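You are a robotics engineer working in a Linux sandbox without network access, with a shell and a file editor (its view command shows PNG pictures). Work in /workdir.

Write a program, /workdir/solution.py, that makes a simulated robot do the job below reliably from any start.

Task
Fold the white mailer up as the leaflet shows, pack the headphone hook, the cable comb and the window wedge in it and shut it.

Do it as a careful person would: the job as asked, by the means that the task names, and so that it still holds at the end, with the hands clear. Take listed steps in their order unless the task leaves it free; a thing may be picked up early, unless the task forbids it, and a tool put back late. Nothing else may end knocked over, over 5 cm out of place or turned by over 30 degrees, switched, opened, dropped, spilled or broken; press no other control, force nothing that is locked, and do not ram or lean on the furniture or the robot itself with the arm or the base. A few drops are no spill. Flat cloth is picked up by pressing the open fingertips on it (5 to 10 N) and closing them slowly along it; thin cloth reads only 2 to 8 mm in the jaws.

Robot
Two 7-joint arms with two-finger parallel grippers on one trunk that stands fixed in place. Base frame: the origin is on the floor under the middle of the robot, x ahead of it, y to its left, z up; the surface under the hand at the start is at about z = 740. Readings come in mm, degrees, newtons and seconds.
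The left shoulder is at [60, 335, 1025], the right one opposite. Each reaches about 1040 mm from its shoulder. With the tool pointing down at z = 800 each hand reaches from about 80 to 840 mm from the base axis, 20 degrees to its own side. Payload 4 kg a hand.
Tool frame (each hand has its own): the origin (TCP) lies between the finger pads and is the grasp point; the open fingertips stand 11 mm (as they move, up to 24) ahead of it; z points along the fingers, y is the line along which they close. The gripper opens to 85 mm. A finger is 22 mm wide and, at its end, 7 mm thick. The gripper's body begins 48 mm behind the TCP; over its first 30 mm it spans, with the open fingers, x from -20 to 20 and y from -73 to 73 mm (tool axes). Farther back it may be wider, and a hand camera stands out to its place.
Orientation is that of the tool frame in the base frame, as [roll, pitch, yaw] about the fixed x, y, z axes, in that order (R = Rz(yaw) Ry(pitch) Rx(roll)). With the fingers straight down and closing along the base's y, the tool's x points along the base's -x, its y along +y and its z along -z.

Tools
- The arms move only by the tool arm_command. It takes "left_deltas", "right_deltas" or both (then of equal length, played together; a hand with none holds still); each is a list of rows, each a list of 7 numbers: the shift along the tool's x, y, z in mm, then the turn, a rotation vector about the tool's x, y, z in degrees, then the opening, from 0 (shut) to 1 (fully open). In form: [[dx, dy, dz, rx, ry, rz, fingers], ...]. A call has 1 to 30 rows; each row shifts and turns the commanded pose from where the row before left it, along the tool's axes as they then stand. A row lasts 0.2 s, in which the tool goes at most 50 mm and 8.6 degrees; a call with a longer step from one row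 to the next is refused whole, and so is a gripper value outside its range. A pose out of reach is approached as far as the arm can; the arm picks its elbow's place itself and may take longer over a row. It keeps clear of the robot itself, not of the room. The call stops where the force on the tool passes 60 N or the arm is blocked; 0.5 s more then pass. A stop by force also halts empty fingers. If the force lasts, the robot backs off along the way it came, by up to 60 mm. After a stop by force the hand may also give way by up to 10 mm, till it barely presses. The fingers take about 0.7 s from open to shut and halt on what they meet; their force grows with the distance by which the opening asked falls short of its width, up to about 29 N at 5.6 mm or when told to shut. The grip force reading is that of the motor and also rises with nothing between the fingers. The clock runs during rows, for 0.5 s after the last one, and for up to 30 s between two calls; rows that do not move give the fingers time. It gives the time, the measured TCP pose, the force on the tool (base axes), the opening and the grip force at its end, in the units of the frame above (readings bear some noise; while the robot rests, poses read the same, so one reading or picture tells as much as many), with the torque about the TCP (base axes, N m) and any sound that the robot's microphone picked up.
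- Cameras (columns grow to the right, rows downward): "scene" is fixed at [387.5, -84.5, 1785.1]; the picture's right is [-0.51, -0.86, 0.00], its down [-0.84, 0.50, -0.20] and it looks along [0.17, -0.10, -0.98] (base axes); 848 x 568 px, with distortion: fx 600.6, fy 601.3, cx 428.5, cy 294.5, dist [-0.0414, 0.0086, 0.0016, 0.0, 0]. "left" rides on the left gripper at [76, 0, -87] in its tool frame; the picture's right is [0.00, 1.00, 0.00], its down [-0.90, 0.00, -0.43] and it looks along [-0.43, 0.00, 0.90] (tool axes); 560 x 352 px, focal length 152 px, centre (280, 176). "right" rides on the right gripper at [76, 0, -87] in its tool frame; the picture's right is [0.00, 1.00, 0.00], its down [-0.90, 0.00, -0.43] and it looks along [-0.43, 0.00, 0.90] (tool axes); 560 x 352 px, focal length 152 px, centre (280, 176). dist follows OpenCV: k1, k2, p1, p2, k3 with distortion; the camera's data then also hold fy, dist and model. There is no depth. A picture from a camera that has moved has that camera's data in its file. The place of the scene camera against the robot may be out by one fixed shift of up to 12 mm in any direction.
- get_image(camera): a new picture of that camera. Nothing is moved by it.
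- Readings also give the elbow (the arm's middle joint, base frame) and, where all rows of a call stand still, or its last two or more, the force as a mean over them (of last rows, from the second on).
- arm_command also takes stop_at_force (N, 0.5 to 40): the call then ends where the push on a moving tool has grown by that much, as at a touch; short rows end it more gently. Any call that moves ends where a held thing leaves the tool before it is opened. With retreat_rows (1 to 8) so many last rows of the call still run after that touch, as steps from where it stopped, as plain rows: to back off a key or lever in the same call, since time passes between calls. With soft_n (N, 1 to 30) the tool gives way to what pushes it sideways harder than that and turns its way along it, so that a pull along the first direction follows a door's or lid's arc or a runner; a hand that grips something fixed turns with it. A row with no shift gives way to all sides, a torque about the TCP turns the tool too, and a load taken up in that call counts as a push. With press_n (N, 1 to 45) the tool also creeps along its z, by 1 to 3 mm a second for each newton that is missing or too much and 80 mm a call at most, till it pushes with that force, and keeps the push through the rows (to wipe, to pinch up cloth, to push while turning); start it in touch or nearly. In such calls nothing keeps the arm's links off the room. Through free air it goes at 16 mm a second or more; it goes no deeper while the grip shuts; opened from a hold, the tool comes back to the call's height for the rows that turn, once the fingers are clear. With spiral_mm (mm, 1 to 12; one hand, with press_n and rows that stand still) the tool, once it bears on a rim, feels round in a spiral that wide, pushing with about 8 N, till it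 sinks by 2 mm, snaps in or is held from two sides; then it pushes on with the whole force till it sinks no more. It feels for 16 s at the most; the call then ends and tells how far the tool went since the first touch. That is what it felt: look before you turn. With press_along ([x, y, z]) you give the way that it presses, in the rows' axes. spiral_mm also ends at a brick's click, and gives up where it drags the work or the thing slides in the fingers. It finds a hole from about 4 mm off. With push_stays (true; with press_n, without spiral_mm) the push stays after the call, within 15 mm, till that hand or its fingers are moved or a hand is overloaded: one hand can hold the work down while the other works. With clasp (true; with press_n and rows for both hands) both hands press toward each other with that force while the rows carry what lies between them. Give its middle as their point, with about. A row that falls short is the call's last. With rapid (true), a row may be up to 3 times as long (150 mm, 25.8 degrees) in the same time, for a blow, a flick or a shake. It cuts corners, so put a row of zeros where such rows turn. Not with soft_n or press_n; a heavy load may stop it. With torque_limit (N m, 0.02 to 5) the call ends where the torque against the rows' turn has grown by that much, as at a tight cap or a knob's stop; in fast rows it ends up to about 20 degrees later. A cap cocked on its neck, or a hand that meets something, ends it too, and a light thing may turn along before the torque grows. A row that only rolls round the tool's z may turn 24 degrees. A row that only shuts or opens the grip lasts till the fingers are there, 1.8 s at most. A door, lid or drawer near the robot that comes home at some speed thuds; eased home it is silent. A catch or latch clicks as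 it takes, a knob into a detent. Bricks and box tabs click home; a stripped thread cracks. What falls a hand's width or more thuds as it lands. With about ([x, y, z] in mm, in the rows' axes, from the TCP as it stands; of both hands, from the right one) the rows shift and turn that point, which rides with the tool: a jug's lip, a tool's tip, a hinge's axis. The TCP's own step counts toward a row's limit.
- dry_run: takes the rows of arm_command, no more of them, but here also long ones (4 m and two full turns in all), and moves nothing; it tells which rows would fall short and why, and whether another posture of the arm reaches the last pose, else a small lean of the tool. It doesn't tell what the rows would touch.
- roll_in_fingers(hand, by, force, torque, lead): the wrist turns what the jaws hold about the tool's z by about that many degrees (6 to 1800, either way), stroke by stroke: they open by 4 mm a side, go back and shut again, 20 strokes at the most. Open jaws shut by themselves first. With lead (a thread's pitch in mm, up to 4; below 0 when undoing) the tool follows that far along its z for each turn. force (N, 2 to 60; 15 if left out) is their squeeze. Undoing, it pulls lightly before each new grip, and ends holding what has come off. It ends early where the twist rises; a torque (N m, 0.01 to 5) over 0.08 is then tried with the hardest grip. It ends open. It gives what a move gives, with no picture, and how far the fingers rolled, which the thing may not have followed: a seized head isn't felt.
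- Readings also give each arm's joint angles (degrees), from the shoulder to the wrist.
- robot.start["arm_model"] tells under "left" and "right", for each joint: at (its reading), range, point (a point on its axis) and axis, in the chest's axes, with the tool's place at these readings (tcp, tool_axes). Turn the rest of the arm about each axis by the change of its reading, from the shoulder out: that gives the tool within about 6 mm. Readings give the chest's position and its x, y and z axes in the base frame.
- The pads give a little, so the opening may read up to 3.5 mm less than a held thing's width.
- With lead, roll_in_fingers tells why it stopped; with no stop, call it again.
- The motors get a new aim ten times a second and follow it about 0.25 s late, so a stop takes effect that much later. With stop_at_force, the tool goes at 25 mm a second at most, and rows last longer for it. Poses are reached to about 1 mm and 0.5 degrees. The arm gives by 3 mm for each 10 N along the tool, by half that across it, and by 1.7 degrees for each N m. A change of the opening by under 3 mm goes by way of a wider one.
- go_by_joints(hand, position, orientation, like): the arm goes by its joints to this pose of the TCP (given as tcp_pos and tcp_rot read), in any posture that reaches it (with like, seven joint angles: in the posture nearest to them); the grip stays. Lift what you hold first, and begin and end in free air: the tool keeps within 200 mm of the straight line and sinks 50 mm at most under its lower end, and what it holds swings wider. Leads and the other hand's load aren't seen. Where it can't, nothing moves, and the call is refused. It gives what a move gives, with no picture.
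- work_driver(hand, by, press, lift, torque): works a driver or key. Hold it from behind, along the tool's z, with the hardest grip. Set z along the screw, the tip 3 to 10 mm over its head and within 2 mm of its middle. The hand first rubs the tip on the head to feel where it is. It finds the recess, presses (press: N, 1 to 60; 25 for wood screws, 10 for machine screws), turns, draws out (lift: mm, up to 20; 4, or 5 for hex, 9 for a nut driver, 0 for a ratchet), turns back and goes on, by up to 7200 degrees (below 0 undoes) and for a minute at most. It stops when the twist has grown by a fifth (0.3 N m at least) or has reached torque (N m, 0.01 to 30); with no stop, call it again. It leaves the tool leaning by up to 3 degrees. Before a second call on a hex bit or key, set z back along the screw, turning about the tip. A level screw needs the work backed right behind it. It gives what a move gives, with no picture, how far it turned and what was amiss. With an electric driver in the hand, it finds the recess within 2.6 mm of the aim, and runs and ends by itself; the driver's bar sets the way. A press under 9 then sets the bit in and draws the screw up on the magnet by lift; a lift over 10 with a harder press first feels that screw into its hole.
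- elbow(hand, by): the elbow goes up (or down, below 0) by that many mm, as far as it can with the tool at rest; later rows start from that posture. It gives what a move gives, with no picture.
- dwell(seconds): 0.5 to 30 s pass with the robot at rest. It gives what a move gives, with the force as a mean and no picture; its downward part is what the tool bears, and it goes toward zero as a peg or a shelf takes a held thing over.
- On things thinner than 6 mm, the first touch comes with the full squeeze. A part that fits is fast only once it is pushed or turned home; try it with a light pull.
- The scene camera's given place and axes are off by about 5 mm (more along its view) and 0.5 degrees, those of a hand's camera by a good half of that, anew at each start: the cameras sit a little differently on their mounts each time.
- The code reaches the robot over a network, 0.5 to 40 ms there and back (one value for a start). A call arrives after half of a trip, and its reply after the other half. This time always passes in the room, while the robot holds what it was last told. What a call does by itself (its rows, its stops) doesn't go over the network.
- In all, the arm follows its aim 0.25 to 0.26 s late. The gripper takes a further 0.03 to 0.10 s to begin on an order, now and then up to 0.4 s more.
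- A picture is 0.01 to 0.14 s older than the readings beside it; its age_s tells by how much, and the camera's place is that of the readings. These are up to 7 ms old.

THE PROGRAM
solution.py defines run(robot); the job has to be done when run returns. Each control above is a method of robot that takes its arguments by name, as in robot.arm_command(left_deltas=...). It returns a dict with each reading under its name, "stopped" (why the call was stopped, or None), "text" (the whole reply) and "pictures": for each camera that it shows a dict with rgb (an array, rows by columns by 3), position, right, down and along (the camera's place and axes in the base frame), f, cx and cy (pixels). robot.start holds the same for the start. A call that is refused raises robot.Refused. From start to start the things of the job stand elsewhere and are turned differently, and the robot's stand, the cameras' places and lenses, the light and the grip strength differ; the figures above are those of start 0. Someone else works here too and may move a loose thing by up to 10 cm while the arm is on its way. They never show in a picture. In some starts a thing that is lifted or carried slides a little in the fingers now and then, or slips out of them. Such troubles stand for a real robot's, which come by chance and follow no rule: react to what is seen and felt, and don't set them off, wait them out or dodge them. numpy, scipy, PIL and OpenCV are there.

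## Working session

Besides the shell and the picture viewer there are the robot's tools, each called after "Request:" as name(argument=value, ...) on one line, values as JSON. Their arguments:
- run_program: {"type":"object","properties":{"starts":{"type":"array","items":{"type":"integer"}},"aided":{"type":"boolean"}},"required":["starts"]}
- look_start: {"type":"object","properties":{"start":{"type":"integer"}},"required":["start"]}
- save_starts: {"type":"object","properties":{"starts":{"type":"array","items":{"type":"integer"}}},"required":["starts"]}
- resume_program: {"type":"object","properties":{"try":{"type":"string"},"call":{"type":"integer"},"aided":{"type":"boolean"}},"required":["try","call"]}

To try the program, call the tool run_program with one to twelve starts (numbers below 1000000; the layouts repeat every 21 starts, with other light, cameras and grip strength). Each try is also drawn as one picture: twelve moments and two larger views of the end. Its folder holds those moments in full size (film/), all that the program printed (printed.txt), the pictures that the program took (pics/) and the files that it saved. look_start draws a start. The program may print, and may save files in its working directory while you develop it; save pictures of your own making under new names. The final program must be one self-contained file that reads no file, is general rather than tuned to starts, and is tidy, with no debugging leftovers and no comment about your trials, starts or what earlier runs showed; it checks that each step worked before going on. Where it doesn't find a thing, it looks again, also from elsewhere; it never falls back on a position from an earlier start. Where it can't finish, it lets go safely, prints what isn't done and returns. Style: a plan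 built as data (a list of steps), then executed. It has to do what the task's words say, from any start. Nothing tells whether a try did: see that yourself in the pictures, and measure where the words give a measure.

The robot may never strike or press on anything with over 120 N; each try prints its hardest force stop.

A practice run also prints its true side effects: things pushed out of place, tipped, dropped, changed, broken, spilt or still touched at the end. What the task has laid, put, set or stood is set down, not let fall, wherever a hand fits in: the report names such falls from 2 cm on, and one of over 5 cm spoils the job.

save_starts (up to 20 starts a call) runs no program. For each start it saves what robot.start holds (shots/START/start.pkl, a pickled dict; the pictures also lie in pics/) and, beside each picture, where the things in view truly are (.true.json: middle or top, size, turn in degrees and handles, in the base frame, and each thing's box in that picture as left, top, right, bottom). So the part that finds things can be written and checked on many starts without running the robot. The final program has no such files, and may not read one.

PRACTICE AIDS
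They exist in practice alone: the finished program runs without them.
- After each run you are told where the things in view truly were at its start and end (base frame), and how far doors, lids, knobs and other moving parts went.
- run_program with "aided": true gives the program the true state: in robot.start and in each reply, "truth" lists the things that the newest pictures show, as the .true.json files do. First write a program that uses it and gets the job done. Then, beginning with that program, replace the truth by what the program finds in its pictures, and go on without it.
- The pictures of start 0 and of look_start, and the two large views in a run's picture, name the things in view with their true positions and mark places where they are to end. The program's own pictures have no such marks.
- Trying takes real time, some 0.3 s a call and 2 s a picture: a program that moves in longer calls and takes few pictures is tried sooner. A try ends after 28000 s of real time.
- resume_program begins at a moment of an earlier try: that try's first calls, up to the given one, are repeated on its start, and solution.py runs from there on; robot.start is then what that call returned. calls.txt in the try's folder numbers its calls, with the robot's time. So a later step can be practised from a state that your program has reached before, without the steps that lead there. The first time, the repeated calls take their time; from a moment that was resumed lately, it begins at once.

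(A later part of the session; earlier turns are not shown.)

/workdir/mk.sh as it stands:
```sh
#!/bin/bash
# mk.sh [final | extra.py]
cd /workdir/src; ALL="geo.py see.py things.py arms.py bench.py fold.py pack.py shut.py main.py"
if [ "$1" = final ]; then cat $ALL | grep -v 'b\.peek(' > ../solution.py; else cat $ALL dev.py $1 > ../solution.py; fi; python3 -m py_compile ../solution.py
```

```bash
cd /workdir; ./mk.sh final; sed -n 1,420p solution.py
```

```text
import re

import numpy as np
import cv2
from scipy.ndimage import map_coordinates
from scipy.spatial.transform import Rotation as Rot

# ---------------------------------------------------------------- geometry
# The mailer's own frame: u to its right, v toward the lid, z up from the table.
U, V, Z = np.eye(3)
CARD = 3.0


def vec(*a):
    return np.array(a, float)


def sin(a):
    return np.sin(np.radians(a))


def cos(a):
    return np.cos(np.radians(a))


def unit(v):
    return np.asarray(v, float) / np.linalg.norm(v)


def rot(axis, degrees):
    return cv2.Rodrigues(unit(axis) * np.radians(degrees))[0]


def span(a, b, step):
    return np.linspace(a, b, max(2, int(np.ceil(abs(b - a) / step)) + 1))


def down(camera, lean_u=0.0, lean_v=0.0):
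    """Tool axes: fingers down, camera toward `camera`, wrist leaning by so many degrees along u and v."""
    x = unit(camera)
    axes = np.stack([x, np.cross(-Z, x), -Z], 1)
    return rot(-U, lean_v) @ rot(V, lean_u) @ axes


def both_halves(half):
    return half + [(-u, v) for u, v in half[::-1]]


def panel_table():
    """name: (parent, flat direction away from the crease, distance of the crease, flat outline)."""
    table = {
        'floor': (None, V, 0, both_halves([(93.2, -56.4), (93.2, 56.4)])),
        'front': ('floor', -V, 56.4, both_halves([(2, -109.6), (7, -112.4), (10, -119.4), (90, -119.4), (90, -56.4)])),
        'back': ('floor', V, 56.4, both_halves([(90, 56.4), (90, 119.4)])),
        'lid': ('back', V, 119.4, both_halves([(82, 119.4), (82, 228.7)])),
        'tuck': ('lid', V, 228.7, both_halves([(77.5, 228.7), (77.5, 263), (74.5, 274.5), (66, 283), (54.5, 286)])),
    }
    ear = [(90, 59), (138, 59), (142, 63), (142, 102), (118, 116.4), (90, 118.4)]
    wing = [(82, 122.5), (93, 125), (103, 130.5), (113, 138.5), (123, 150.5), (136, 169.5), (136, 203.5), (82, 222.5)]
    for side, s in (('R', 1), ('L', -1)):
        for name, parent, crease, outline in (
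                ('front ear', 'front', 90, [(u, -v) for u, v in ear]),
                ('back ear', 'back', 90, ear),
                ('outer', 'floor', 93.2, [(93.2, -58), (156.2, -58), (156.2, 58), (93.2, 58)]),
                ('top', 'outer ' + side, 156.2, [(156.2, -54), (163.1, -54), (163.1, 54), (156.2, 54)]),
                ('inner', 'top ' + side, 163.1, [(163.1, -54), (224.5, -51), (224.5, 51), (163.1, 54)]),
                ('wing', 'lid', 82, wing)):
            table[f'{name} {side}'] = (parent, s * U, crease, [(s * u, v) for u, v in outline])
    return {k: (p, out, d, np.array(o, float)) for k, (p, out, d, o) in table.items()}


PANELS = panel_table()


def placements(angles):
    """For each panel the rotation and shift that carry its flat points to where the angles put them."""
    placed = {'floor': (np.eye(3), np.zeros(3))}
    for name, (parent, out, crease, _) in PANELS.items():
        if parent:
            turn, pivot = rot((out[1], -out[0], 0), angles.get(name, 0.0)), out * crease + Z * CARD / 2
            R, t = placed[parent]
            placed[name] = (R @ turn, R @ (pivot - turn @ pivot) + t)
    return placed


def spot(angles, panel, u, v, z=0.0):
    """Where the point (u, v, z) of the flat blank is; z = 0 is the face that ends up outside."""
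    R, t = placements(angles)[panel]
    return R @ vec(u, v, z) + t


def tip_ahead(gap):
    """How far the fingertips stand ahead of the TCP at this opening (mm)."""
    return np.sqrt(57.5 ** 2 - (gap / 2 - 5.7) ** 2) - 33.0


def finger_points(gap):
    """Points on the fingers' outline, in tool axes, from the middle between the fingertips."""
    depth = np.arange(0, 57, 2.0)
    thick = np.interp(depth, [0, 2, 4, 19, 20, 47, 56], [3.5, 6, 6.5, 6.5, 14, 31, 36])
    wide = np.where(depth < 40, 11, 19.5)
    return np.array([(a * w, b * (gap / 2 + c * t), -d) for d, t, w in zip(depth, thick, wide)
                     for a in (-1, -0.5, 0, 0.5, 1) for b in (-1, 1) for c in (0, 0.5, 1)])


def against(angles, panel, u, v, axes):
    """Where the shut fingertips are when they bear on the panel's outer face near its flat point (u, v)."""
    R, t = placements(angles)[panel]
    points = finger_points(0) @ axes.T @ R + vec(u, v, 0)
    outline = PANELS[panel][3].astype(np.float32)
    over = [p[2] for p in points if cv2.pointPolygonTest(outline, (p[0], p[1]), False) >= 0]
    return R @ vec(u, v, -max(over)) + t


# ---------------------------------------------------------------- seeing the mailer
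CAMERAS = ('left', 'right', 'scene')
SHOULDERS = {'left': vec(60, 335, 1025), 'right': vec(60, -335, 1025)}
CREASES = list(PANELS)[1:]
WORTH = vec(1, -0.25, -1.5)
SLOTS = [np.array([(u - 2, v - 12), (u - 2, v + 12), (u + 2, v + 12), (u + 2, v - 12)]) for u in (-86.4, 86.4) for v in (-30, 30)]


def pixel(image, at):
    """The image's values at these (column, row); 0 outside it."""
    x, y = np.moveaxis(np.rint(np.clip(at, -1, 2000)).astype(int), -1, 0)
    inside = (x >= 0) & (y >= 0) & (x < image.shape[1]) & (y < image.shape[0])
    return np.where(inside, image[y * inside, x * inside], 0)


def along_outline(outline, spacing):
    """Points along a polygon, each with its outward normal."""
    sense = np.sign(cv2.contourArea(outline.astype(np.float32), True))
    for a, b in zip(outline, np.roll(outline, -1, 0)):
        count, way = max(1, round(np.linalg.norm(b - a) / spacing)), unit(b - a)
        for share in (np.arange(count) + 0.5) / count:
            yield *(a + share * (b - a)), sense * way[1], -sense * way[0]


class Blank:
    """The flat blank as a map of its panels, with points on their rims and on their faces."""

    def __init__(self):
        self.map = np.zeros((1200, 1200), np.uint8)
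        rim = [(0, u, v, -a, -b) for slot in SLOTS for u, v, a, b in along_outline(slot, 3)]
        in_slots = len(rim)
        for index, (*_, outline) in enumerate(PANELS.values()):
            cv2.fillPoly(self.map, [np.rint(outline * 2 + 600).astype(np.int32)], index + 1)
            rim += [(index, *point) for point in along_outline(outline, 5)]
        rim = np.array(rim)
        slot = np.arange(len(rim)) < in_slots
        self.panel, self.rim, self.out = rim[:, 0].astype(int), rim[:, 1:3], rim[:, 3:]
        self.cut = (self.panel_at(self.rim + 0.9 * self.out) < 0) | slot
        grid = np.mgrid[-224:225:14.0, -112:286:14.0].reshape(2, -1).T
        self.face = grid[np.min([self.panel_at(grid + way) for way in ((3, 3), (3, -3), (-3, 3), (-3, -3))], 0) >= 0]
        self.face_panel = self.panel_at(self.face)

    def panel_at(self, points):
        return pixel(self.map, points * 2 + 600).astype(int) - 1


BLANK = Blank()


class View:
    """One picture: its camera, where it shows card (+1) or something coloured (-1), and the card's edges."""

    def __init__(self, name, reply, mount):
        self.name, self.picture = name, reply['pictures'][name]
        self.place(mount)
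        self.rgb = self.picture['rgb']
        hsv = cv2.cvtColor(cv2.GaussianBlur(self.rgb, (0, 0), 0.6), cv2.COLOR_RGB2HSV)
        black = cv2.morphologyEx(np.uint8(hsv[..., 2] < 52), cv2.MORPH_OPEN, np.ones((7, 7), np.uint8))
        robot = cv2.dilate(black, np.ones((7, 7), np.uint8))
        for hand in SHOULDERS.keys() - {name}:
            self.paint_arm(robot, hand, reply)
        self.free = robot == 0
        pale, coloured = (hsv[..., 1] < 62) & (hsv[..., 2] > 60), (hsv[..., 1] > 90) & (hsv[..., 2] > 45)
        self.card = (pale.astype(np.int8) - coloured) * self.free
        self.edges, self.normals, self.edge_map = self.find_edges(pale)

    def place(self, mount):
        """`mount` is the shift and the turn, in its own axes, by which the camera sits off its given place."""
        axes = np.array([self.picture[key] for key in ('right', 'down', 'along')], float).T
        self.position = vec(*self.picture['position']) + axes @ mount[:3]
        self.axes = axes @ cv2.Rodrigues(np.radians(mount[3:]))[0]

    def project(self, points):
        p = (points - self.position) @ self.axes
        depth = np.maximum(p[..., 2], 1e-3)
        x, y = p[..., 0] / depth, p[..., 1] / depth
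        if 'dist' in self.picture:
            k1, k2, p1, p2, k3 = self.picture['dist']
            r2 = np.minimum(x * x + y * y, 2)
            k = 1 + r2 * (k1 + r2 * (k2 + r2 * k3))
            x, y = x * k + 2 * p1 * x * y + p2 * (r2 + 2 * x * x), y * k + p1 * (r2 + 2 * y * y) + 2 * p2 * x * y
        f = self.picture['f']
        return np.stack([self.picture['cx'] - 0.5 + f * x, self.picture['cy'] - 0.5 + self.picture.get('fy', f) * y], -1)

    def scale(self, points):
        """Pixels per mm at these points."""
        return self.picture['f'] / np.maximum((points - self.position) @ self.axes[:, 2], 1)

    def paint_arm(self, mask, hand, reply):
        tcp, elbow = vec(*reply[hand + '_tcp_pos']), vec(*reply[hand + '_elbow'])
        x, _, z = Rot.from_euler('xyz', reply[hand + '_tcp_rot'], degrees=True).as_matrix().T
        joints = [(*SHOULDERS[hand], 60), (*elbow, 58), (*tcp - 310 * z, 52), (*tcp - 150 * z, 64),
                  (*tcp - 100 * z + 76 * x, 26), (*tcp - 80 * z, 44)]
        for *ball, radius in np.vstack([np.linspace(a, b, 14) for a, b in zip(joints, joints[1:])]):
            if (ball - self.position) @ self.axes[:, 2] > 60:
                cv2.circle(mask, np.rint(self.project(ball)).astype(int), int(radius * self.scale(ball)), 1, -1)

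    def find_edges(self, pale):
        """Where something pale ends against something darker or browner, which way it faces there, and a map of these."""
        white = cv2.GaussianBlur(np.float32(self.rgb @ vec(-0.7, 0, 1.5)), (0, 0), 0.8)
        dx, dy = cv2.Sobel(white, -1, 1, 0), cv2.Sobel(white, -1, 0, 1)
        steep = np.hypot(dx, dy)
        y, x = np.nonzero(cv2.Canny(np.int16(dx), np.int16(dy), 28, 44, L2gradient=True) * self.free)
        at, out = np.stack([x, y], 1), -np.stack([dx[y, x], dy[y, x]], 1) / steep[y, x, None]
        a, b, c = (map_coordinates(steep, (at + step * out).T[::-1], order=1, mode='nearest') for step in (-1, 0, 1))
        at = at + out * np.clip((a - c) / np.minimum(2 * (a - 2 * b + c), -1e-3), -0.7, 0.7)[:, None]
        keep = (pixel(pale, at - 2 * out) | pixel(pale, at - 3.5 * out)) > 0
        numbers = np.zeros(pale.shape, int)
        for shift in (1, 0):
            numbers[y[keep], np.maximum(x[keep] - shift, 0)] = np.nonzero(keep)[0]
        out[0] = 0
        return at, out, numbers


def panel_frames(state, height):
    """Axes and origins of all panels in the base frame. A state is x, y, heading and the angles of the creases."""
    R, t = map(np.array, zip(*placements(dict(zip(CREASES, state[3:]))).values()))
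    turn = rot(Z, state[2])
    return turn @ R, t @ turn.T + vec(*state[:2], height)


def placed(frames, panel, flat):
    return np.einsum('nij,nj->ni', frames[0][panel], flat) + frames[1][panel]


def first_card(frames, eye, points):
    """How far before each point (mm; below 0 behind it) the line of sight first meets card."""
    eyes, rays = np.einsum('pi,pij->pj', eye - frames[1], frames[0]), (points - eye) @ frames[0]
    share = (CARD / 2 - eyes[:, 2:]) / (rays[..., 2] + 1e-9)
    hit = BLANK.panel_at(eyes[:, None, :2] + share[..., None] * rays[..., :2]) == np.arange(len(eyes))[:, None]
    return (1 - np.where(hit & (share > 0), share, 99).min(0)) * np.linalg.norm(points - eye, axis=1)


def rim_in_sight(view, frames, panels=None):
    """The rim points that should show as edges: their panel, flat place, pixel, facing and pixels per mm."""
    which = np.isin(BLANK.panel, panels) if panels else np.ones(len(BLANK.panel), bool)
    panel, rim, out = BLANK.panel[which], BLANK.rim[which], BLANK.out[which]
    eye = np.einsum('pi,pij->pj', view.position - frames[1], frames[0])[panel]
    flat, out = np.c_[rim, np.where(eye[:, 2] > CARD / 2, CARD, 0)], np.c_[out, 0 * panel]
    points, sight = placed(frames, panel, flat), eye - flat
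    at, sight = view.project(points), sight / np.linalg.norm(sight, axis=1)[:, None]
    keep = pixel(view.free, at) > 0
    cut, panel, flat, out, points, sight, at = (a[keep] for a in (BLANK.cut[which], panel, flat, out, points, sight, at))
    inner, along = placed(frames, panel, flat - 1.5 * out), placed(frames, panel, flat + out[:, [1, 0, 2]] * (1, -1, 0))
    way, inward = view.project(along) - at, view.project(inner) - at
    facing = way[:, ::-1] * (1, -1) / (np.linalg.norm(way, axis=1)[:, None] + 1e-9)
    facing *= -np.sign(np.sum(facing * inward, 1))[:, None]
    scale = view.scale(points)
    beyond = points + np.c_[facing, 0 * scale] @ view.axes.T * (2.5 + 1 / scale)[:, None]
    cut_shows = cut & ((np.sum(sight * out, 1) * CARD * scale > 0.6) | (panel == 0))
    keep = (first_card(frames, view.position, inner) < 2) & (cut_shows | (first_card(frames, view.position, beyond) < -3000))
    return panel[keep], flat[keep], at[keep], facing[keep], scale[keep]


def match_edges(view, at, facing, reach):
    """For each rim point how well the nearest like edge across it fits within `reach` pixels (0 to 1), and that edge."""
    steps = np.linspace(-1, 1, 2 * int(min(reach.max(initial=1), 20) / 0.7) + 3) * np.minimum(reach, 20)[:, None]
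    index = pixel(view.edge_map, at[:, None] + steps[..., None] * facing[:, None])
    miss = np.einsum('nki,ni->nk', view.edges[index] - at[:, None], facing) / reach[:, None]
    fit = np.clip(1 - miss ** 2, 0, 1) ** 2 * (np.einsum('nki,ni->nk', view.normals[index], facing) > 0.88)
    best = np.arange(len(at)), fit.argmax(1)
    return fit[best], view.edges[index[best]]


def evidence(views, frames, slack, panels=None):
    """Rim points that are found and that are missed within `slack` mm, and face points that lie on something coloured.
    A face that is seen edge-on counts for little."""
    which = np.isin(BLANK.face_panel, panels) if panels else slice(None)
    face = placed(frames, BLANK.face_panel[which], np.c_[BLANK.face, np.full(len(BLANK.face), CARD / 2)][which])
    total = np.zeros(3)
    for view in views:
        _, _, at, facing, scale = rim_in_sight(view, frames, panels)
        fit, edge = match_edges(view, at, facing, 1 + slack * scale)
        cells = np.floor(edge / np.clip(5 * view.scale(frames[1][0]), 3, 8)) @ (1, 1000)
        best_first = np.argsort(-fit)
        once = best_first[np.unique(cells[best_first], return_index=True)[1]]
        sight = face - view.position
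        frontal = np.sum(sight * frames[0][BLANK.face_panel[which], :, 2], 1) ** 2 / np.sum(sight ** 2, 1)
        astray = np.minimum(3 * frontal, 1) @ (pixel(view.card, view.project(face)) < 0)
        total += (fit * np.sqrt(scale))[once].sum(), (1 - fit) @ np.sqrt(scale), astray
    return total


def branch(name):
    """The indices of a panel and of all that hang on it."""
    return [list(PANELS).index(name), *(i for child, (parent, *_) in PANELS.items() if parent == name for i in branch(child))]


class Eyes:
    """Fits the jointed model of the mailer to pictures, and learns how the cameras sit."""

    def __init__(self, height):
        self.height, self.mounts = height, {name: np.zeros(6) for name in CAMERAS}

    def refine(self, views, state, spread, slacks, calibrate=False):
        """Least squares on the edges, held back by the state given and its spread."""
        prior, size = np.array(state, float), len(state)
        if calibrate:
            prior = np.r_[prior, np.zeros(18)]
            spread = np.r_[spread, np.tile([3, 3, 3, 0.4, 0.4, 0.4], 2), 10, 10, 10, 0.6, 0.6, 0.6]
        x = np.r_[state, *self.mounts.values()][:len(prior)]

        def misses(x, matches):
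            frames = panel_frames(x[:size], self.height)
            if calibrate:
                self.mounts = dict(zip(CAMERAS, x[size:].reshape(3, 6)))
                for view in views:
                    view.place(self.mounts[view.name])
            return np.concatenate([weight * np.sum((view.project(placed(frames, panel, flat)) - edge) * facing, 1)
                                   for view, panel, flat, edge, facing, weight in matches] + [(x - prior) / spread])

        for slack in slacks:
            frames, matches = panel_frames(x[:size], self.height), []
            for view in views:
                panel, flat, at, facing, scale = rim_in_sight(view, frames)
                fit, edge = match_edges(view, at, facing, 1 + slack * scale)
                weight = np.sqrt(fit) / (1.0 + (1.0 + slack / 2) * scale)
                matches.append((view, *(a[fit > 0] for a in (panel, flat, edge, facing, weight))))
            now = misses(x, matches)
            slope = np.array([misses(x + 0.05 * way, matches) - now for way in np.eye(len(x))]).T / 0.05
            x = x - np.linalg.lstsq(slope, now, rcond=None)[0]
            misses(x, [])
        return x[:size]

    def try_angles(self, views, state, name, limits):
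        """The state with the angle at which this panel, with what hangs on it, best explains the pictures."""
        index, panels = 3 + CREASES.index(name), branch(name)
        step = {'back': 2, 'lid': 3}.get(name, 6)
        states = [np.r_[state[:index], angle, state[index + 1:]] for angle in span(*limits, step)]
        return max(states, key=lambda s: evidence(views, panel_frames(s, self.height), 6, panels) @ WORTH)

    def try_places(self, views, state, reach, step, turn):
        """The state at the place and heading, of those near it, where the mailer best covers what is pale."""
        frames = panel_frames(np.r_[0, 0, 0, state[3:]], 0)
        face = placed(frames, BLANK.face_panel, np.c_[BLANK.face, 0 * BLANK.face_panel])[::4]
        ring = placed(frames, BLANK.panel, np.c_[BLANK.rim + 12 * BLANK.out, 0 * BLANK.panel])[::4]
        shifts = np.array([(x, y, 0) for x in span(-reach, reach, step) for y in span(-reach, reach, step)]) + vec(*state[:2], self.height)
        headings = state[2] + span(-turn, turn, step / 3)
        scores = np.zeros((len(headings), len(shifts)))
        for view in views:
            eye = rot(Z, -state[2]) @ (view.position - vec(*state[:2], self.height))
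            points = np.vstack([face, ring[first_card(frames, eye, ring) < -3000]])
            for score, heading in zip(scores, headings):
                card = pixel(view.card, view.project(points @ rot(Z, heading).T + shifts[:, None]))
                on, round_it = card[:, :len(face)], card[:, len(face):]
                score += np.sum(on - 2 * (on < 0), 1) - np.sum(round_it, 1)
        heading, shift = np.unravel_index(scores.argmax(), scores.shape)
        return np.r_[shifts[shift, :2], headings[heading], state[3:]]

    def quality(self, views, state):
        found, missed, astray = evidence(views, panel_frames(state, self.height), 2.5)
        return found / (found + missed + 2 * astray + 10)

    def follow(self, views, expected, limits):
        """The state near the expected one that the pictures show. `limits` has the range of each crease that has moved."""
        spread = np.r_[10, 10, 3, [6 if name in limits else 1.5 for name in CREASES]]

        def worth(state):
            return evidence(views, panel_frames(state, self.height), 3) @ WORTH - abs(state - expected)[3:].sum() / 5

        def fitted(state):
            state = self.refine(views, state, spread, (12, 9, 6, 4, 3, 2))
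            for name in sorted(limits, key=CREASES.index):
                other = self.try_angles(views, state, name, limits[name])
                if abs(other - state).max() > 4:
                    state = max(state, self.refine(views, other, spread, (8, 5, 3, 2)), key=worth)
            return state

        state = fitted(expected)
        for reach, step, turn in ((15, 5, 8), (120, 12, 36)):
            if self.quality(views, state) < 0.5:
                state = max(state, fitted(self.try_places(views, expected, reach, step, turn)), key=worth)
        return state


# ---------------------------------------------------------------- seeing the things to pack
THICK = 16.0
# name: its outline round its middle as it lies flat
OUTLINES = {
    'headphone hook': [(-35, 20), (35, 20), (35, -20), (-10, -20), (-10, -4), (-3, -4), (-3, -12), (27, -12),
                       (27, 12), (-27, 12), (-27, 0), (-35, 0)],
    'cable comb': [(34, -13), (-34, -13)] + [(12.2 * tooth - 30.5 + x, y) for tooth in range(6)
                                             for x, y in ((-3.5, -3), (-3.5, 13), (3.5, 13), (3.5, -3))],
    'window wedge': [(-37.3, 15.9), (36.4, 2.2), (37.3, -2.7), (-31.5, -15.5)],
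}


def likeness(view, name):
    """For each pixel how far it has the thing's colour, from -1 to 1. Robot and card may hide it and count less."""
    red, green, blue = np.moveaxis(cv2.GaussianBlur(np.float32(view.rgb), (0, 0), 0.6) + 10, -1, 0)
    if 'hook' in name:
        margin = np.minimum(blue / green - 1.2, red / green - 1.05) / 0.15
    elif 'comb' in name:
        margin = np.minimum(green / red - 1.12, green / blue - 1.15) / 0.1
    else:
        orange = (red - green) / red ** 0.3
        wood = np.median(orange[(view.card < 0) & (green > blue) & (red > green)])
        margin = np.minimum(orange / wood - 1.42, green / blue - 1.2) / 0.15
    return np.float32(np.clip(margin, np.where(view.card > 0, -0.4, -1.0 * view.free), 1))


def blobs(view, colour, height):
    """Size and place on the table of each patch of this colour that could be a thing."""
    _, _, stats, middles = cv2.connectedComponentsWithStats(np.uint8(colour > 0.5))
    for (column, row), area in zip(middles[1:], stats[1:, cv2.CC_STAT_AREA]):
        ray = view.axes @ vec(column - view.picture['cx'], row - view.picture['cy'], view.picture['f'])
```

```bash
cd /workdir; sed -n 420,720p solution.py
```

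```text
        ray = view.axes @ vec(column - view.picture['cx'], row - view.picture['cy'], view.picture['f'])
        if ray[2] < -0.25 * np.linalg.norm(ray):
            point = view.position + ray * (height + THICK / 2 - view.position[2]) / ray[2]
            if area > 20 and 200 < area / view.scale(point) ** 2 < 6000:
                yield area, point


def corners(name, middle, axes):
    return np.array([[(x, y, z) for x, y in OUTLINES[name]] for z in (-THICK / 2, THICK / 2)]) @ axes.T + middle


def fit_thing(views, colours, name, point):
    """How well the thing's outline can be laid over its colour near this point of the table, its middle and its axes."""
    height, corner = point[2], point[:2] - 90
    grid = np.dstack([*np.meshgrid(np.arange(180), np.arange(180)), np.zeros((180, 180))]) + vec(*corner, height)
    maps = [(view, cv2.remap(colour, np.float32(view.project(grid)), None, cv2.INTER_LINEAR))
            for view, colour in zip(views, colours) if view.scale(point) < 5]
    maps = [(view, image, image[image > 0].sum()) for view, image in maps if (image > 0).sum() > 300]

    def pose(x, y, heading, roll):
        axes = rot(Z, heading) @ rot(U, roll)
        return vec(x, y, height - corners(name, 0, axes)[..., 2].min()), axes

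    def overlap(guess):
        points, total = corners(name, *pose(*guess)), vec(0, 1)
        for view, image, whole in maps:
            eye, shape = view.position, np.zeros(image.shape, np.uint8)
            ends = eye[:2] + (points[..., :2] - eye[:2]) * (eye[2] - height) / (eye[2] - points[..., 2:])
            ends = np.rint((ends - corner) * 8).astype(np.int32)
            for face in [*ends, *np.stack([*ends, *np.roll(ends, 1, 1)[::-1]], 1)]:
                cv2.fillPoly(shape, [face], 1, shift=3)
            total += vec(image[shape > 0].sum(), whole) * view.scale(point) ** 2
        return total[0] / total[1] - 0.05 * abs(sin(guess[3]))

    def climb(guess, step):
        moves = [(*(sign * step * way * (1, 1, 2.5)), 0) for way in np.eye(3) for sign in (1, -1)]
        for _ in range(6):
            guess, last = max([guess, *(guess + moves)], key=overlap), guess
            if guess is last:
                break
        return guess

    guesses = [vec(*point[:2], heading, roll) for heading in range(0, 360, 20) for roll in (0, 180, 90)]
    for step, kept in ((5, 14), (2.5, 5), (1.2, 2), (0.6, 1)):
        guesses = sorted((climb(guess, step) for guess in guesses), key=overlap)[-kept:]
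    return overlap(guesses[0]), *pose(*guesses[0])


def find_thing(views, name, near):
    """The middle and axes of a thing that lies on the table within an arm's sweep of this point, or None."""
    colours, places = [likeness(view, name) for view in views], []
    found = [blob for view, colour in zip(views, colours) for blob in blobs(view, colour, near[2])]
    for _, point in sorted(found, key=lambda blob: -blob[0]):
        if np.linalg.norm(point - near) < 620 and all(np.linalg.norm(point - other) > 45 for other in places):
            places.append(vec(*point[:2], near[2]))
    fit = max((fit_thing(views, colours, name, point) for point in places[:3]), key=lambda fit: fit[0], default=[0])
    return fit[1:] if fit[0] > 0.5 else None


# ---------------------------------------------------------------- moving the hands
HANDS = ('left', 'right')
WIDEST = 85.0
POSTURE = {'left': [-5, 25, -40, 82, 16, 80, 140], 'right': [-30, 33, -68, 87, 30, 82, 140]}


class Trouble(Exception):
    """A step did not go as planned."""


def turn_between(a, b):
    return Rot.from_matrix(a.T @ b).as_rotvec()


def wrist(hand, pose):
    """Where the wrist is at this pose, from the shoulder."""
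    return pose[0] - 308 * pose[1] @ Z - SHOULDERS[hand]


def within_reach(hand, pose):
    """The nearest pose at which the elbow is neither quite straight nor quite shut."""
    arm = wrist(hand, pose)
    return pose[0] - arm + unit(arm) * np.clip(np.linalg.norm(arm), 257, 726), *pose[1:]


class Arms:
    """Both hands. A pose is (TCP position, tool axes, gap) in the base frame."""

    def __init__(self, robot):
        self.robot, self.reply = robot, robot.start
        self.aim = {}
        for hand in HANDS:
            gap = self.gap(hand)
            self.aim[hand] = (*self.measured(hand), 0.0 if gap < 4 else min(gap, WIDEST))
        self.settled, self.clicks = dict.fromkeys(HANDS, 1), 0

    def measured(self, hand):
        return (vec(*self.reply[hand + '_tcp_pos']),
                Rot.from_euler('xyz', self.reply[hand + '_tcp_rot'], degrees=True).as_matrix())

    def gap(self, hand):
        return self.reply[hand + '_gripper_width']

    def force(self, hand):
        return vec(*self.reply[hand + '_contact_force'])

    def cut_into_rows(self, paths, step):
        """The same number of short steps for each hand, through its poses."""
        rows, at = {hand: [] for hand in paths}, dict(self.aim)
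        for i in range(max(map(len, paths.values()))):
            goal = {hand: path[min(i, len(path) - 1)] for hand, path in paths.items()}
            turns = {hand: turn_between(at[hand][1], goal[hand][1]) for hand in paths}
            count = max(1, *(int(np.ceil(max(np.linalg.norm(goal[hand][0] - at[hand][0]) / step,
                                             np.degrees(np.linalg.norm(turns[hand])) / 8.4))) for hand in paths))
            for hand in paths:
                (p, R, gap), (q, _, new_gap) = at[hand], goal[hand]
                rows[hand] += [(p + f * (q - p), R @ Rot.from_rotvec(f * turns[hand]).as_matrix(),
                                gap + f * (new_gap - gap)) for f in np.arange(1, count + 1) / count]
            at.update(goal)
        return rows

    def move(self, paths, step=40, free=False, laden=False, **options):
        """Take hands through lists of poses, through `free` air or not. Returns whether a touch ended the move.
        Unless a hand is `laden`, card may spring from between its fingers and the move goes on."""
        if free:
            paths = {hand: [within_reach(hand, pose) for pose in path] for hand, path in paths.items()}
        rows = self.cut_into_rows(paths, step)
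        while any(rows.values()):
            self.reply = self.robot.arm_command(**{hand + '_deltas': self.deltas(hand, rows[hand][:30]) for hand in rows}, **options)
            text, stopped = self.reply['text'], self.reply['stopped']
            short = 'out of reach' in text
            self.clicks += text.count('click')
            named_row = re.search(r'row (\d+)', text) if stopped or short else None
            done = int(named_row.group(1)) if named_row else 30
            for hand in rows:
                self.aim[hand] = rows[hand][:max(1, done)][-1]
                if stopped or short or 'press_n' in options:
                    self.take_over(hand, pressing=not (stopped or short))
            if short:
                raise Trouble('a pose is out of reach')
            if stopped and (laden or 'left the tool' not in text):
                if 'stop_at_force' in options:
                    return True
                raise Trouble(f'the move has stopped: {stopped}')
            if stopped:
                rows = self.cut_into_rows({hand: rows[hand][min(done, len(rows[hand]) - 1):] for hand in rows}, step)
            else:
                rows = {hand: rows[hand][30:] for hand in rows}
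        if free:
            for hand in paths:
                self.trim(hand)
        return False

    def deltas(self, hand, path):
        poses = [self.aim[hand], *path]
        return [[*map(float, R.T @ (q - p)), *map(float, np.degrees(turn_between(R, Q))), gap / WIDEST]
                for (p, R, _), (q, Q, gap) in zip(poses, poses[1:])]

    def reaches(self, hand, path):
        return 'fall short' not in self.robot.dry_run(**{hand + '_deltas': self.deltas(hand, path)})['text']

    def take_over(self, hand, pressing):
        """The robot has moved its aim by itself: infer it from the pose and the force."""
        p, R = self.measured(hand)
        give = R @ ((R.T @ self.force(hand)) * vec(0.6, 0.6, 0.3)) if pressing else 0
        self.aim[hand] = (p - give, self.aim[hand][1] if pressing else R, self.aim[hand][2])
        self.settled[hand] = 0

    def trim(self, hand):
        """In free air the hand stands at its aim, give or take the servo's error."""
        self.settled[hand] += 1
        share = max(0.25, 1 / self.settled[hand])
        (p, R), (q, Q, gap) = self.measured(hand), self.aim[hand]
        self.aim[hand] = (q + share * (p - q), Q @ Rot.from_rotvec(share * turn_between(Q, R)).as_matrix(), gap)

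    def untwist(self, hand):
        """Put the arm in its posture with the elbow out and the wrist free to turn inward."""
        if self.reply[hand + '_joint angles'][6] > 0:
            return
        self.reply = self.robot.go_by_joints(hand=hand, position=self.reply[hand + '_tcp_pos'],
                                             orientation=self.reply[hand + '_tcp_rot'], like=POSTURE[hand])
        self.take_over(hand, pressing=False)

    def lift_elbow(self, hand, height):
        sunk = height - self.reply[hand + '_elbow'][2]
        if sunk > 45:
            self.reply = self.robot.elbow(hand=hand, by=float(sunk))

    def swing(self, hand, goal):
        """Poses up to the goal that turn about the vertical the way the wrist allows."""
        sense = 1 if hand == 'right' else -1

        def heading_and_lean(R):
            axis = np.cross(-Z, R[:, 2])
            lean = axis * np.arccos(np.clip(-R[2, 2], -1, 1)) / max(np.linalg.norm(axis), 1e-9)
            x = Rot.from_rotvec(-lean).apply(R[:, 0])
            return (sense * np.degrees(np.arctan2(x[1], -x[0])) + 70) % 360 - 70, lean

        (p, R, _), (q, Q, gap) = self.aim[hand], goal
        (a, lean_a), (b, lean_b) = heading_and_lean(R), heading_and_lean(Q)
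        poses = []
        for f in np.linspace(0, 1, 7)[1:] if abs(b - a) > 100 else [1.0]:
            heading = sense * (a + f * (b - a))
            lean = Rot.from_rotvec(lean_a + f * (lean_b - lean_a)).as_matrix()
            poses.append((p + f * (q - p), lean @ down(vec(-cos(heading), sin(heading), 0)), gap))
        return poses


# ---------------------------------------------------------------- the hands and the eyes at the mailer
TABLE = 740.0
WORK_PLACE = vec(556, 0, TABLE)


class Bench:
    """The hands, named by the side of the mailer that they work on (+1, -1) and moved in its frame."""

    def __init__(self, robot):
        self.robot, self.arms, self.eyes = robot, Arms(robot), Eyes(TABLE)
        self.hands, self.things, self.attempt, self.carrier = {1: 'right', -1: 'left'}, {}, 0, None
        self.believe(np.r_[WORK_PLACE[:2], -90, np.zeros(len(CREASES))])

    def believe(self, state):
        self.origin, self.axes = vec(*state[:2], TABLE), rot(Z, state[2])
        self.angles = dict(zip(CREASES, state[3:]))

    def state(self):
        return np.r_[self.origin[:2], np.degrees(np.arctan2(self.axes[1, 0], self.axes[0, 0])), list(self.angles.values())]

    def views(self, cameras=CAMERAS):
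        return [View(name, {**self.arms.reply, 'pictures': self.robot.get_image(camera=name)['pictures']}, self.eyes.mounts[name])
                for name in cameras]

    def look(self, changes=()):
        """Fit the model to new pictures and return how far the mailer was from where it was thought to be.
        For each crease that may have moved, `changes` has the angle expected or the range to search."""
        limits, before = {}, self.state()
        for name, change in dict(changes).items():
            limits[name] = change
            if np.ndim(change) == 0:
                limits[name] = min(self.angles[name], change) - 10, max(self.angles[name], change) + 10
                self.angles[name] = change
        back, lid = self.angles['back'], self.angles['lid']
        if back > 10:
            limits = {'back': (back - 24, min(96, back + 24)), 'lid': (lid - 30, lid + 21), **limits}
        views = self.views()
        state = self.eyes.follow(views, self.state(), limits)
        if self.eyes.quality(views, state) < 0.18:
            raise Trouble('the mailer is not seen where it should be')
        self.believe(state)
        return np.linalg.norm((state - before)[:3] * (1, 1, 2))

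    def check(self, least):
        """These creases must be folded at least so far."""
        for name, angle in least.items():
            if self.angles[name] < angle:
                raise Trouble(f'the {name} panel stands at only {self.angles[name]:.0f} degrees')

    def pose(self, tip, axes, gap=0.0, at=(0, 0, 0)):
        """The pose that puts the fingertips' middle, or the point `at` from it in tool axes, at `tip`."""
        R = self.axes @ axes
        return self.origin + self.axes @ vec(*tip) - R @ (Z * tip_ahead(gap) + vec(*at)), R, gap

    def shifted(self, side, shift=(0, 0, 0), gap=None):
        p, R, old_gap = self.arms.aim[self.hands[side]]
        return p + self.axes @ vec(*shift), R, old_gap if gap is None else gap

    def tip(self, side, at=(0, 0, 0)):
        hand = self.hands[side]
        p, R = self.arms.measured(hand)
        return self.axes.T @ (p + R @ (Z * tip_ahead(self.arms.gap(hand)) + vec(*at)) - self.origin)

    def force(self, side):
        return self.axes.T @ self.arms.force(self.hands[side])

    def move(self, paths, **options):
        return self.arms.move({self.hands[side]: path for side, path in paths.items()}, **options)

    def travel(self, goals):
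        self.move({side: self.arms.swing(self.hands[side], goal) for side, goal in goals.items()}, step=48, free=True)

    def push(self, side, path, newtons, direction, **options):
        """Follow a path while pushing along a direction with a steady force."""
        along = self.arms.aim[self.hands[side]][1].T @ self.axes @ unit(direction)
        self.move({side: path}, press_n=newtons, press_along=list(map(float, along)), **options)

    def approach(self, side, path, newtons=8):
        """Follow a path on which nothing should be met."""
        if self.move({side: path}, step=5, stop_at_force=newtons):
            raise Trouble('something is in the way of the fingers')

    def touch_down(self, side, reach=16):
        if not self.move({side: [self.shifted(side, -Z * reach)]}, step=3, stop_at_force=4):
            raise Trouble('nothing is under the fingers')

    def hold_down(self, side, newtons=25, brace=None):
        """Press on the card and keep pressing. With `brace`, the drag along it is set to so many newtons toward the front."""
        self.push(side, [self.shifted(side)] * 6, newtons, -Z, push_stays=True)
        if brace is not None:
            shift = (self.force(side) - V * brace) * vec(0.55, 0.75, 0)
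            self.push(side, [self.shifted(side, shift)] * 2, newtons, -Z, step=4, push_stays=True)
```

```bash
cd /workdir; sed -n 720,1010p solution.py
```

```text
# ---------------------------------------------------------------- finding and turning the blank
def named(panel, side):
    return f"{panel} {'R' if side > 0 else 'L'}"


def ready(b, side, gap=0.0):
    """A pose beside the mailer from which the hand's camera sees it."""
    return b.pose((side * 215, -75, 170), down(-side * U - V, side * 15, -10), gap)


def upright(b, side, place, heading, gap=WIDEST):
    """The pose with the fingertips at this place in the base frame and the camera turned inward by `heading`."""
    return vec(*place) + Z * tip_ahead(gap), down(vec(-cos(heading), side * sin(heading), 0)), gap


def fit_blank(b, views, least, search=()):
    """Fit the flat blank, and how the cameras sit, to these pictures."""
    state = b.state()
    for reach, step, turn in search:
        state = b.eyes.try_places(views, state, reach, step, turn)
    spread = np.r_[20, 20, 5, np.full(len(CREASES), 0.01)]
    state = b.eyes.refine(views, state, spread, (12, 8, 5, 3, 2, 1.5, 1.5), calibrate=True)
    if b.eyes.quality(views, state) < least:
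        b.eyes = Eyes(TABLE)
        raise Trouble('the blank is not seen clearly')
    b.believe(state)


def find_mailer(b):
    """Find the blank, then look at it from three sides to learn how the cameras sit."""
    for hand in HANDS:
        b.arms.untwist(hand)
    if b.attempt:
        b.travel({s: upright(b, s, (420 + 50 * b.attempt, -s * (560 - 100 * b.attempt), TABLE + 260), 60) for s in b.hands})
    fit_blank(b, b.views(), 0.6, ((270, 30, 180), (32, 8, 12)))
    (x, y, _), views = b.origin + b.axes @ V * 50, []
    for heading in (0, 90, 180):
        b.travel({s: upright(b, s, (min(x + 70 * cos(heading), 620), y - s * (135 + 40 * sin(heading)), TABLE + 110), heading)
                  for s in b.hands})
        views += b.views()
    fit_blank(b, views, 0.72)
    b.look()


def drag(b, middle, pivot):
    """Both hands press lightly on the card and turn it one stroke toward facing the robot, with `pivot` toward `middle`."""
    turn = np.clip((-90 - b.state()[2] + 180) % 360 - 180, -56, 56)
    start, spoke = b.origin + b.axes @ pivot, rot(Z, -turn / 2) @ -V * 95

    def pose(side, share, height):
        R = down(vec(-cos(30), side * sin(30), 0), 0, -side * 15)
        tip = start + share * (middle - start) + rot(Z, share * turn) @ spoke * side + Z * height
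        return tip - R @ Z * tip_ahead(0), R, 0.0

    b.travel({side: pose(side, 0, 110) for side in b.hands})
    b.move({side: [pose(side, 0, 12)] for side in b.hands}, free=True)
    for side in b.hands:
        b.move({side: [b.shifted(side, -Z * 14)]}, step=3, stop_at_force=3)
    depth = {side: b.tip(side)[2] - 2.5 for side in b.hands}
    b.move({side: [pose(side, share, depth[side]) for share in np.linspace(0, 1, 9)] for side in b.hands}, step=12)
    b.move({side: [pose(side, 1, 25), pose(side, 1, 110)] for side in b.hands}, free=True)
    views = b.views()
    b.believe(b.eyes.try_places(views, b.eyes.try_places(views, b.state() + np.r_[0, 0, turn / 2, np.zeros(len(CREASES))],
                                                         120, 20, 50), 24, 8, 10))
    b.look()


def turn_blank(b):
    """Turn the blank till its lid points away from the robot."""
    pivot = vec(0, 45, 0)
    middle = b.origin + b.axes @ pivot - vec(45, 0, 0)
    for _ in range(14):
        if faces_robot(b, 33):
            return
        drag(b, middle, pivot)
    raise Trouble('the blank does not turn')


# ---------------------------------------------------------------- the front and back walls
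CORNER = (-11, 0, 0)


def farther_side(b):
    """The side whose hand has farther to go to the front wall."""
    return -1 if (b.origin - b.axes @ V * 120)[1] < 0 else 1


def lift_front(b, s):
    """One hand holds the floor down. The other pushes against the front wall's edge and so takes it up by friction."""
    u, lifter, holder = s * 28, down(-V, 0, 1), down(V, -s * 22, 2)
    b.travel({-s: b.pose((-s * 40, 30, 110), holder), s: b.pose((s * 70, -115, 110), lifter)})
    b.move({-s: [b.pose((u, 18, 50), holder), b.pose((u, 18, 14), holder)],
            s: [b.pose((u, -116, 40), lifter), b.pose((u, -105, 11), lifter, at=CORNER)]}, free=True)
    if b.look() > 7:
        raise Trouble('the mailer has moved')
    b.hold_down(-s, 28, 8)
    b.touch_down(s)
    low = b.tip(s, CORNER)[2] - 3.0
    b.move({s: [b.shifted(s, Z * 3), b.shifted(s, (0, -24, 3)), b.pose((u, -129, low), lifter, at=CORNER)]}, step=12)
    if not b.move({s: [b.shifted(s, V * 20)]}, step=2, stop_at_force=4):
        raise Trouble('the front edge is not felt')
    b.push(s, [b.shifted(s, V * min(row, 4)) for row in range(1, 9)], 16, V)
    edge = b.tip(s, CORNER)[1]
    for start, end in ((0, 21), (21, 48)):
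        b.push(s, [b.shifted(s, 63 * vec(0, cos(start) - cos(a), sin(a) - sin(start))) for a in span(start, end, 3)], 16, V)
        if b.tip(s, CORNER)[1] > edge + 63 * (1 - cos(end)) + 9:
            break
    b.move({s: [b.shifted(s, (0, -28, -2)), b.shifted(s, (0, -54, -8))]}, free=True)
    b.move({-s: [b.shifted(-s, (0, 5, 26)), b.pose((u, 40, 20), holder)]}, free=True)
    b.look({'front': 20})
    b.check({'front': 12})


def fold_front(b, over=144):
    """Fold the front wall far past upright and hold it there, so that it springs back to about upright."""
    s = farther_side(b)
    u, wedge, holder = s * 28, down(-V, 0, -20), down(V, -s * 22, 2)

    def path(angles, slack=0):
        tips = [spot({'front': a}, 'front', u, -102.4) if a >= 70 else
                spot({'front': a}, 'front', u, -119.4) - 17 * vec(0, -sin(20), cos(20)) for a in angles]
        return [b.pose(np.maximum(tip - V * slack, (-999, -999, 10.5)), wedge, at=CORNER) for tip in tips]

    if b.angles['front'] < 12:
        lift_front(b, s)
    else:
        b.travel({-s: b.pose((-s * 40, 40, 110), holder), s: b.pose((s * 70, -140, 110), wedge)})
        b.move({-s: [b.pose((u, 40, 50), holder)], s: [b.pose((u, -140, 50), wedge)]}, free=True)
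    b.move({-s: [b.pose((u, 40, 14), holder)], s: path([15], 14)}, free=True)
    b.hold_down(-s)
    b.move({s: path(span(20, over, 9))})
    b.robot.dwell(seconds=6)
    b.move({s: path(span(over, 90, 12)) + path([80], 14)})
    b.move({-s: [b.shifted(-s, (0, 0, 25)), b.shifted(-s, (-s * 58, -10, 100))],
            s: [b.shifted(s, (0, -10, 25)), b.shifted(s, (s * 120, -10, 80))]}, free=True)
    b.look({'front': 80})


def grip_front(b, side, lean=27, u=42):
    """The hand takes the front wall between its fingers and sets it upright."""
    def astride_front(gap, z=26):
        return b.pose((side * u, np.interp(gap, [12, 66], [-56.4, -66]), z), down(-side * U, side * lean), gap)

    b.travel({side: astride_front(66, 100), -side: ready(b, -side)})
    b.approach(side, [astride_front(66)])
    b.move({side: [astride_front(gap) for gap in (50, 34, 20, 8, 0, 0)]})
    if b.arms.gap(b.hands[side]) < CARD / 2:
        raise Trouble('the front wall is not in the fingers')
    b.angles['front'] = 90


def release_front(b, side):
    axes = b.axes.T @ b.arms.aim[b.hands[side]][1]
    b.move({side: [b.shifted(side, Z * 3, 14), b.shifted(side, Z * 8, 36), b.shifted(side, Z * 8 - axes @ Z * 70, 36)]}, free=True)
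    b.angles['front'] = min(b.angles['front'], 82)


def parked(b, side):
    return upright(b, side, (450, -side * 330, TABLE + 190), 45)


def faces_robot(b, within):
    return b.axes[1, 0] < -cos(within)


def stand_back(b):
    b.travel({side: (ready if faces_robot(b, 45) else parked)(b, side) for side in b.hands})
    for hand in HANDS:
        b.arms.lift_elbow(hand, 1385)


def carried(b, side, turn, pivot, shift=(0, 0, 0)):
    """The hand's pose after a turn about a point and a shift, both in the mailer's frame."""
    p, R, gap = b.arms.aim[b.hands[side]]
    turn, pivot = b.axes @ turn @ b.axes.T, b.origin + b.axes @ vec(*pivot)
    return pivot + turn @ (p - pivot) + b.axes @ vec(*shift), turn @ R, gap


def slide(b, x):
    """Held by its front wall, the mailer is slid till it stands square before the robot, at this distance."""
    turn = -90 - b.state()[2]
    shift = b.axes.T @ (vec(x, np.clip(b.origin[1], -15, 15), TABLE) - b.origin)
    if abs(turn) > 3 or np.linalg.norm(shift) > 8:
        b.move({side: [carried(b, side, rot(Z, f * turn), (0, 0, 0), f * shift) for f in np.linspace(0, 1, 8)]
                for side in b.hands}, step=20)
        b.origin, b.axes = b.origin + b.axes @ shift, rot(Z, turn) @ b.axes
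    b.look()


def under_lid(b, angle, bend=0.0, shift=(0, 0, 0)):
    """The right hand's shut fingers bear on the lid from the side. They roll with it, so the wing stays on their flat side."""
    turn = np.interp(angle, [8, 90], [90, 0])
    axes = down(-V * cos(turn) - U * sin(turn), np.interp(angle, [45, 90], [62, 55]), np.interp(angle, [20, 60], [-5, 5]))
    return b.pose(against({'back': angle, 'lid': bend}, 'lid', 68, 163, axes) + vec(*shift), axes)


def behind_tuck(b, angle, bend=0.0, shift=(0, 0, 0)):
    """They bear on the tuck flap, clear of the wing; well past upright they slide down to the back wall."""
    axes = down(V, np.interp(angle, [45, 105, 150], [55, 40, 30]), np.interp(angle, [45, 105, 150], [-20, 15, 10]))
    u, v = np.interp(angle, [105, 140], [60, 35]), np.interp(angle, [105, 144], [250, 114])
    panel = 'tuck' if v > 232 else 'lid' if v > 124 else 'back'
    return b.pose(against({'back': angle, 'lid': bend}, panel, u, v, axes) + vec(*shift), axes)


def lift_back(b, up_to=92):
    """One hand tilts the blank by its front wall, so that the other gets under the lid and can bend the back wall up."""
    axes, holder, tilt = down(-U, 62, -5), down(-V, -25, -12), 17 + 2 * b.attempt
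    grip_front(b, -1, 8, -10)
    slide(b, np.clip(530, b.origin[0] - 70, b.origin[0] - (0 if b.attempt else 10) - 40 * abs(b.axes[0, 0])))
    b.travel({1: b.pose((200, 130, 110), axes)})
    b.move({-1: [carried(b, -1, rot(-V, a), (-160, 0, 0)) for a in span(6, tilt, 7)], 1: [b.pose((175, 160, 70), axes)]})
    b.move({1: [b.pose((140, 162, 52), axes), b.pose((66, 165, 17), axes)]}, step=25)
    b.move({-1: [carried(b, -1, rot(V, tilt - 10), (-160, 0, 0))]}, step=10)
    release_front(b, -1)
    b.move({-1: [b.pose((-30, 5, 125), holder), b.pose((-30, 5, 40), holder)]})
    b.move({-1: [b.pose((-30, 5, 10), holder)]}, step=8)
    b.hold_down(-1, 22)
    b.look({'front': (60, 84), 'back': (0, 36), 'lid': (-6, 12), 'wing R': (0, 36)})
    b.move({1: [under_lid(b, a, 6) for a in span(20, up_to, 8)]})
    b.robot.dwell(seconds=2)
    b.move({1: [under_lid(b, a) for a in span(up_to, 32, 12)]})
    b.move({-1: [b.shifted(-1, (0, 0, 25)), b.shifted(-1, (-90, -10, 110))],
            1: [under_lid(b, 32, 0, (45, 0, 12)), under_lid(b, 32, 0, (105, 0, 55))]}, free=True)
    b.look({'back': 46, 'front': (60, 84), 'wing R': (0, 36)})
    b.check({'back': 36})


def reach_behind_tuck(b):
    """Bring the right hand's fingers round the wing to where they are to push the tuck flap. Returns the angle for that place."""
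    first = min(b.angles['back'] + b.angles['lid'] * 0.7 - 7, 70)
    b.travel({1: behind_tuck(b, first, 0, (130, -20, 40))})
    b.move({1: [behind_tuck(b, first, 0, (70, 0, 20)), behind_tuck(b, first)]}, free=True)
    return first


def fold_back(b, over=154):
    """Fold the back wall, with the lid, far past upright and hold it there."""
    holder = down(U, -48, 0)
    if b.angles['back'] > 76:
        return
    if b.angles['back'] < 36:
        lift_back(b)
    b.travel({-1: b.pose((-165, -4, 110), holder, WIDEST)})
    b.move({-1: [b.pose((-160, -4, 20), holder, WIDEST)]}, free=True)
    b.hold_down(-1, 31)
    first = reach_behind_tuck(b)
    b.move({1: [behind_tuck(b, a, np.interp(a, [first, first + 20, 105, 140], [0, 10, 10, 0])) for a in span(first, over, 5)]})
    b.robot.dwell(seconds=8)
    b.move({1: [behind_tuck(b, a) for a in span(over, 72, 8)]})
    b.move({-1: [b.shifted(-1, (0, 0, 25)), b.shifted(-1, (-20, -20, 130))],
            1: [b.shifted(1, (80, 0, 25)), b.shifted(1, (140, -60, 25))]}, step=48, free=True)
    stand_back(b)
    b.look({'back': 84, 'front': (60, 84), 'wing R': (-30, 36), 'back ear L': (-36, 24), 'back ear R': (-36, 24)})


def make_room(b, nearest=520):
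    """Once the lid is off the table, the mailer is kept square and where both hands work best."""
    def astray():
        skew = abs(b.axes[0, 0])
        return not nearest + 130 * skew < b.origin[0] < 600 or abs(b.origin[1]) > 38 or skew > sin(6)

    if astray():
        grip_front(b, 1)
        slide(b, WORK_PLACE[0])
        release_front(b, 1)
        stand_back(b)
        b.look()
        if astray():
            raise Trouble('the mailer has not followed the hand')


def right_back_wall(b):
    """Push the back wall upright by the tuck flap."""
    first = reach_behind_tuck(b)
    b.move({1: [behind_tuck(b, a, 3) for a in span(first, 90, 6)]})
    b.move({1: [behind_tuck(b, 72), behind_tuck(b, 72, 0, (80, 0, 25)), behind_tuck(b, 72, 0, (140, -60, 25))]}, step=48, free=True)
    b.travel({1: ready(b, 1)})
    b.look({'back': 86})


# ---------------------------------------------------------------- the ears
# For each ear, by its angle: the height of the push, the camera's turn toward the middle, the lean along u and v.
EAR_SWEEPS = {'back ear': ([0, 40, 80, 160], [28, 24, 20, 20], [30] * 4, [57, 57, 52, 36], [18, 6, -18, -24]),
              'front ear': ([0, 60, 110, 150], [24, 22, 22, 22], [17, 6, 0, 0], [32, 32, 32, 28], [-28, -20, -10, 0])}


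def spread_walls(b, s):
    """The open hand presses on the floor; its knuckles keep the front and back walls, and so the wings, leaning outward."""
    axes = down(-s * U, s * 22)
    b.travel({s: b.pose((s * 45, -25, 115), axes, 80), -s: ready(b, -s)})
```

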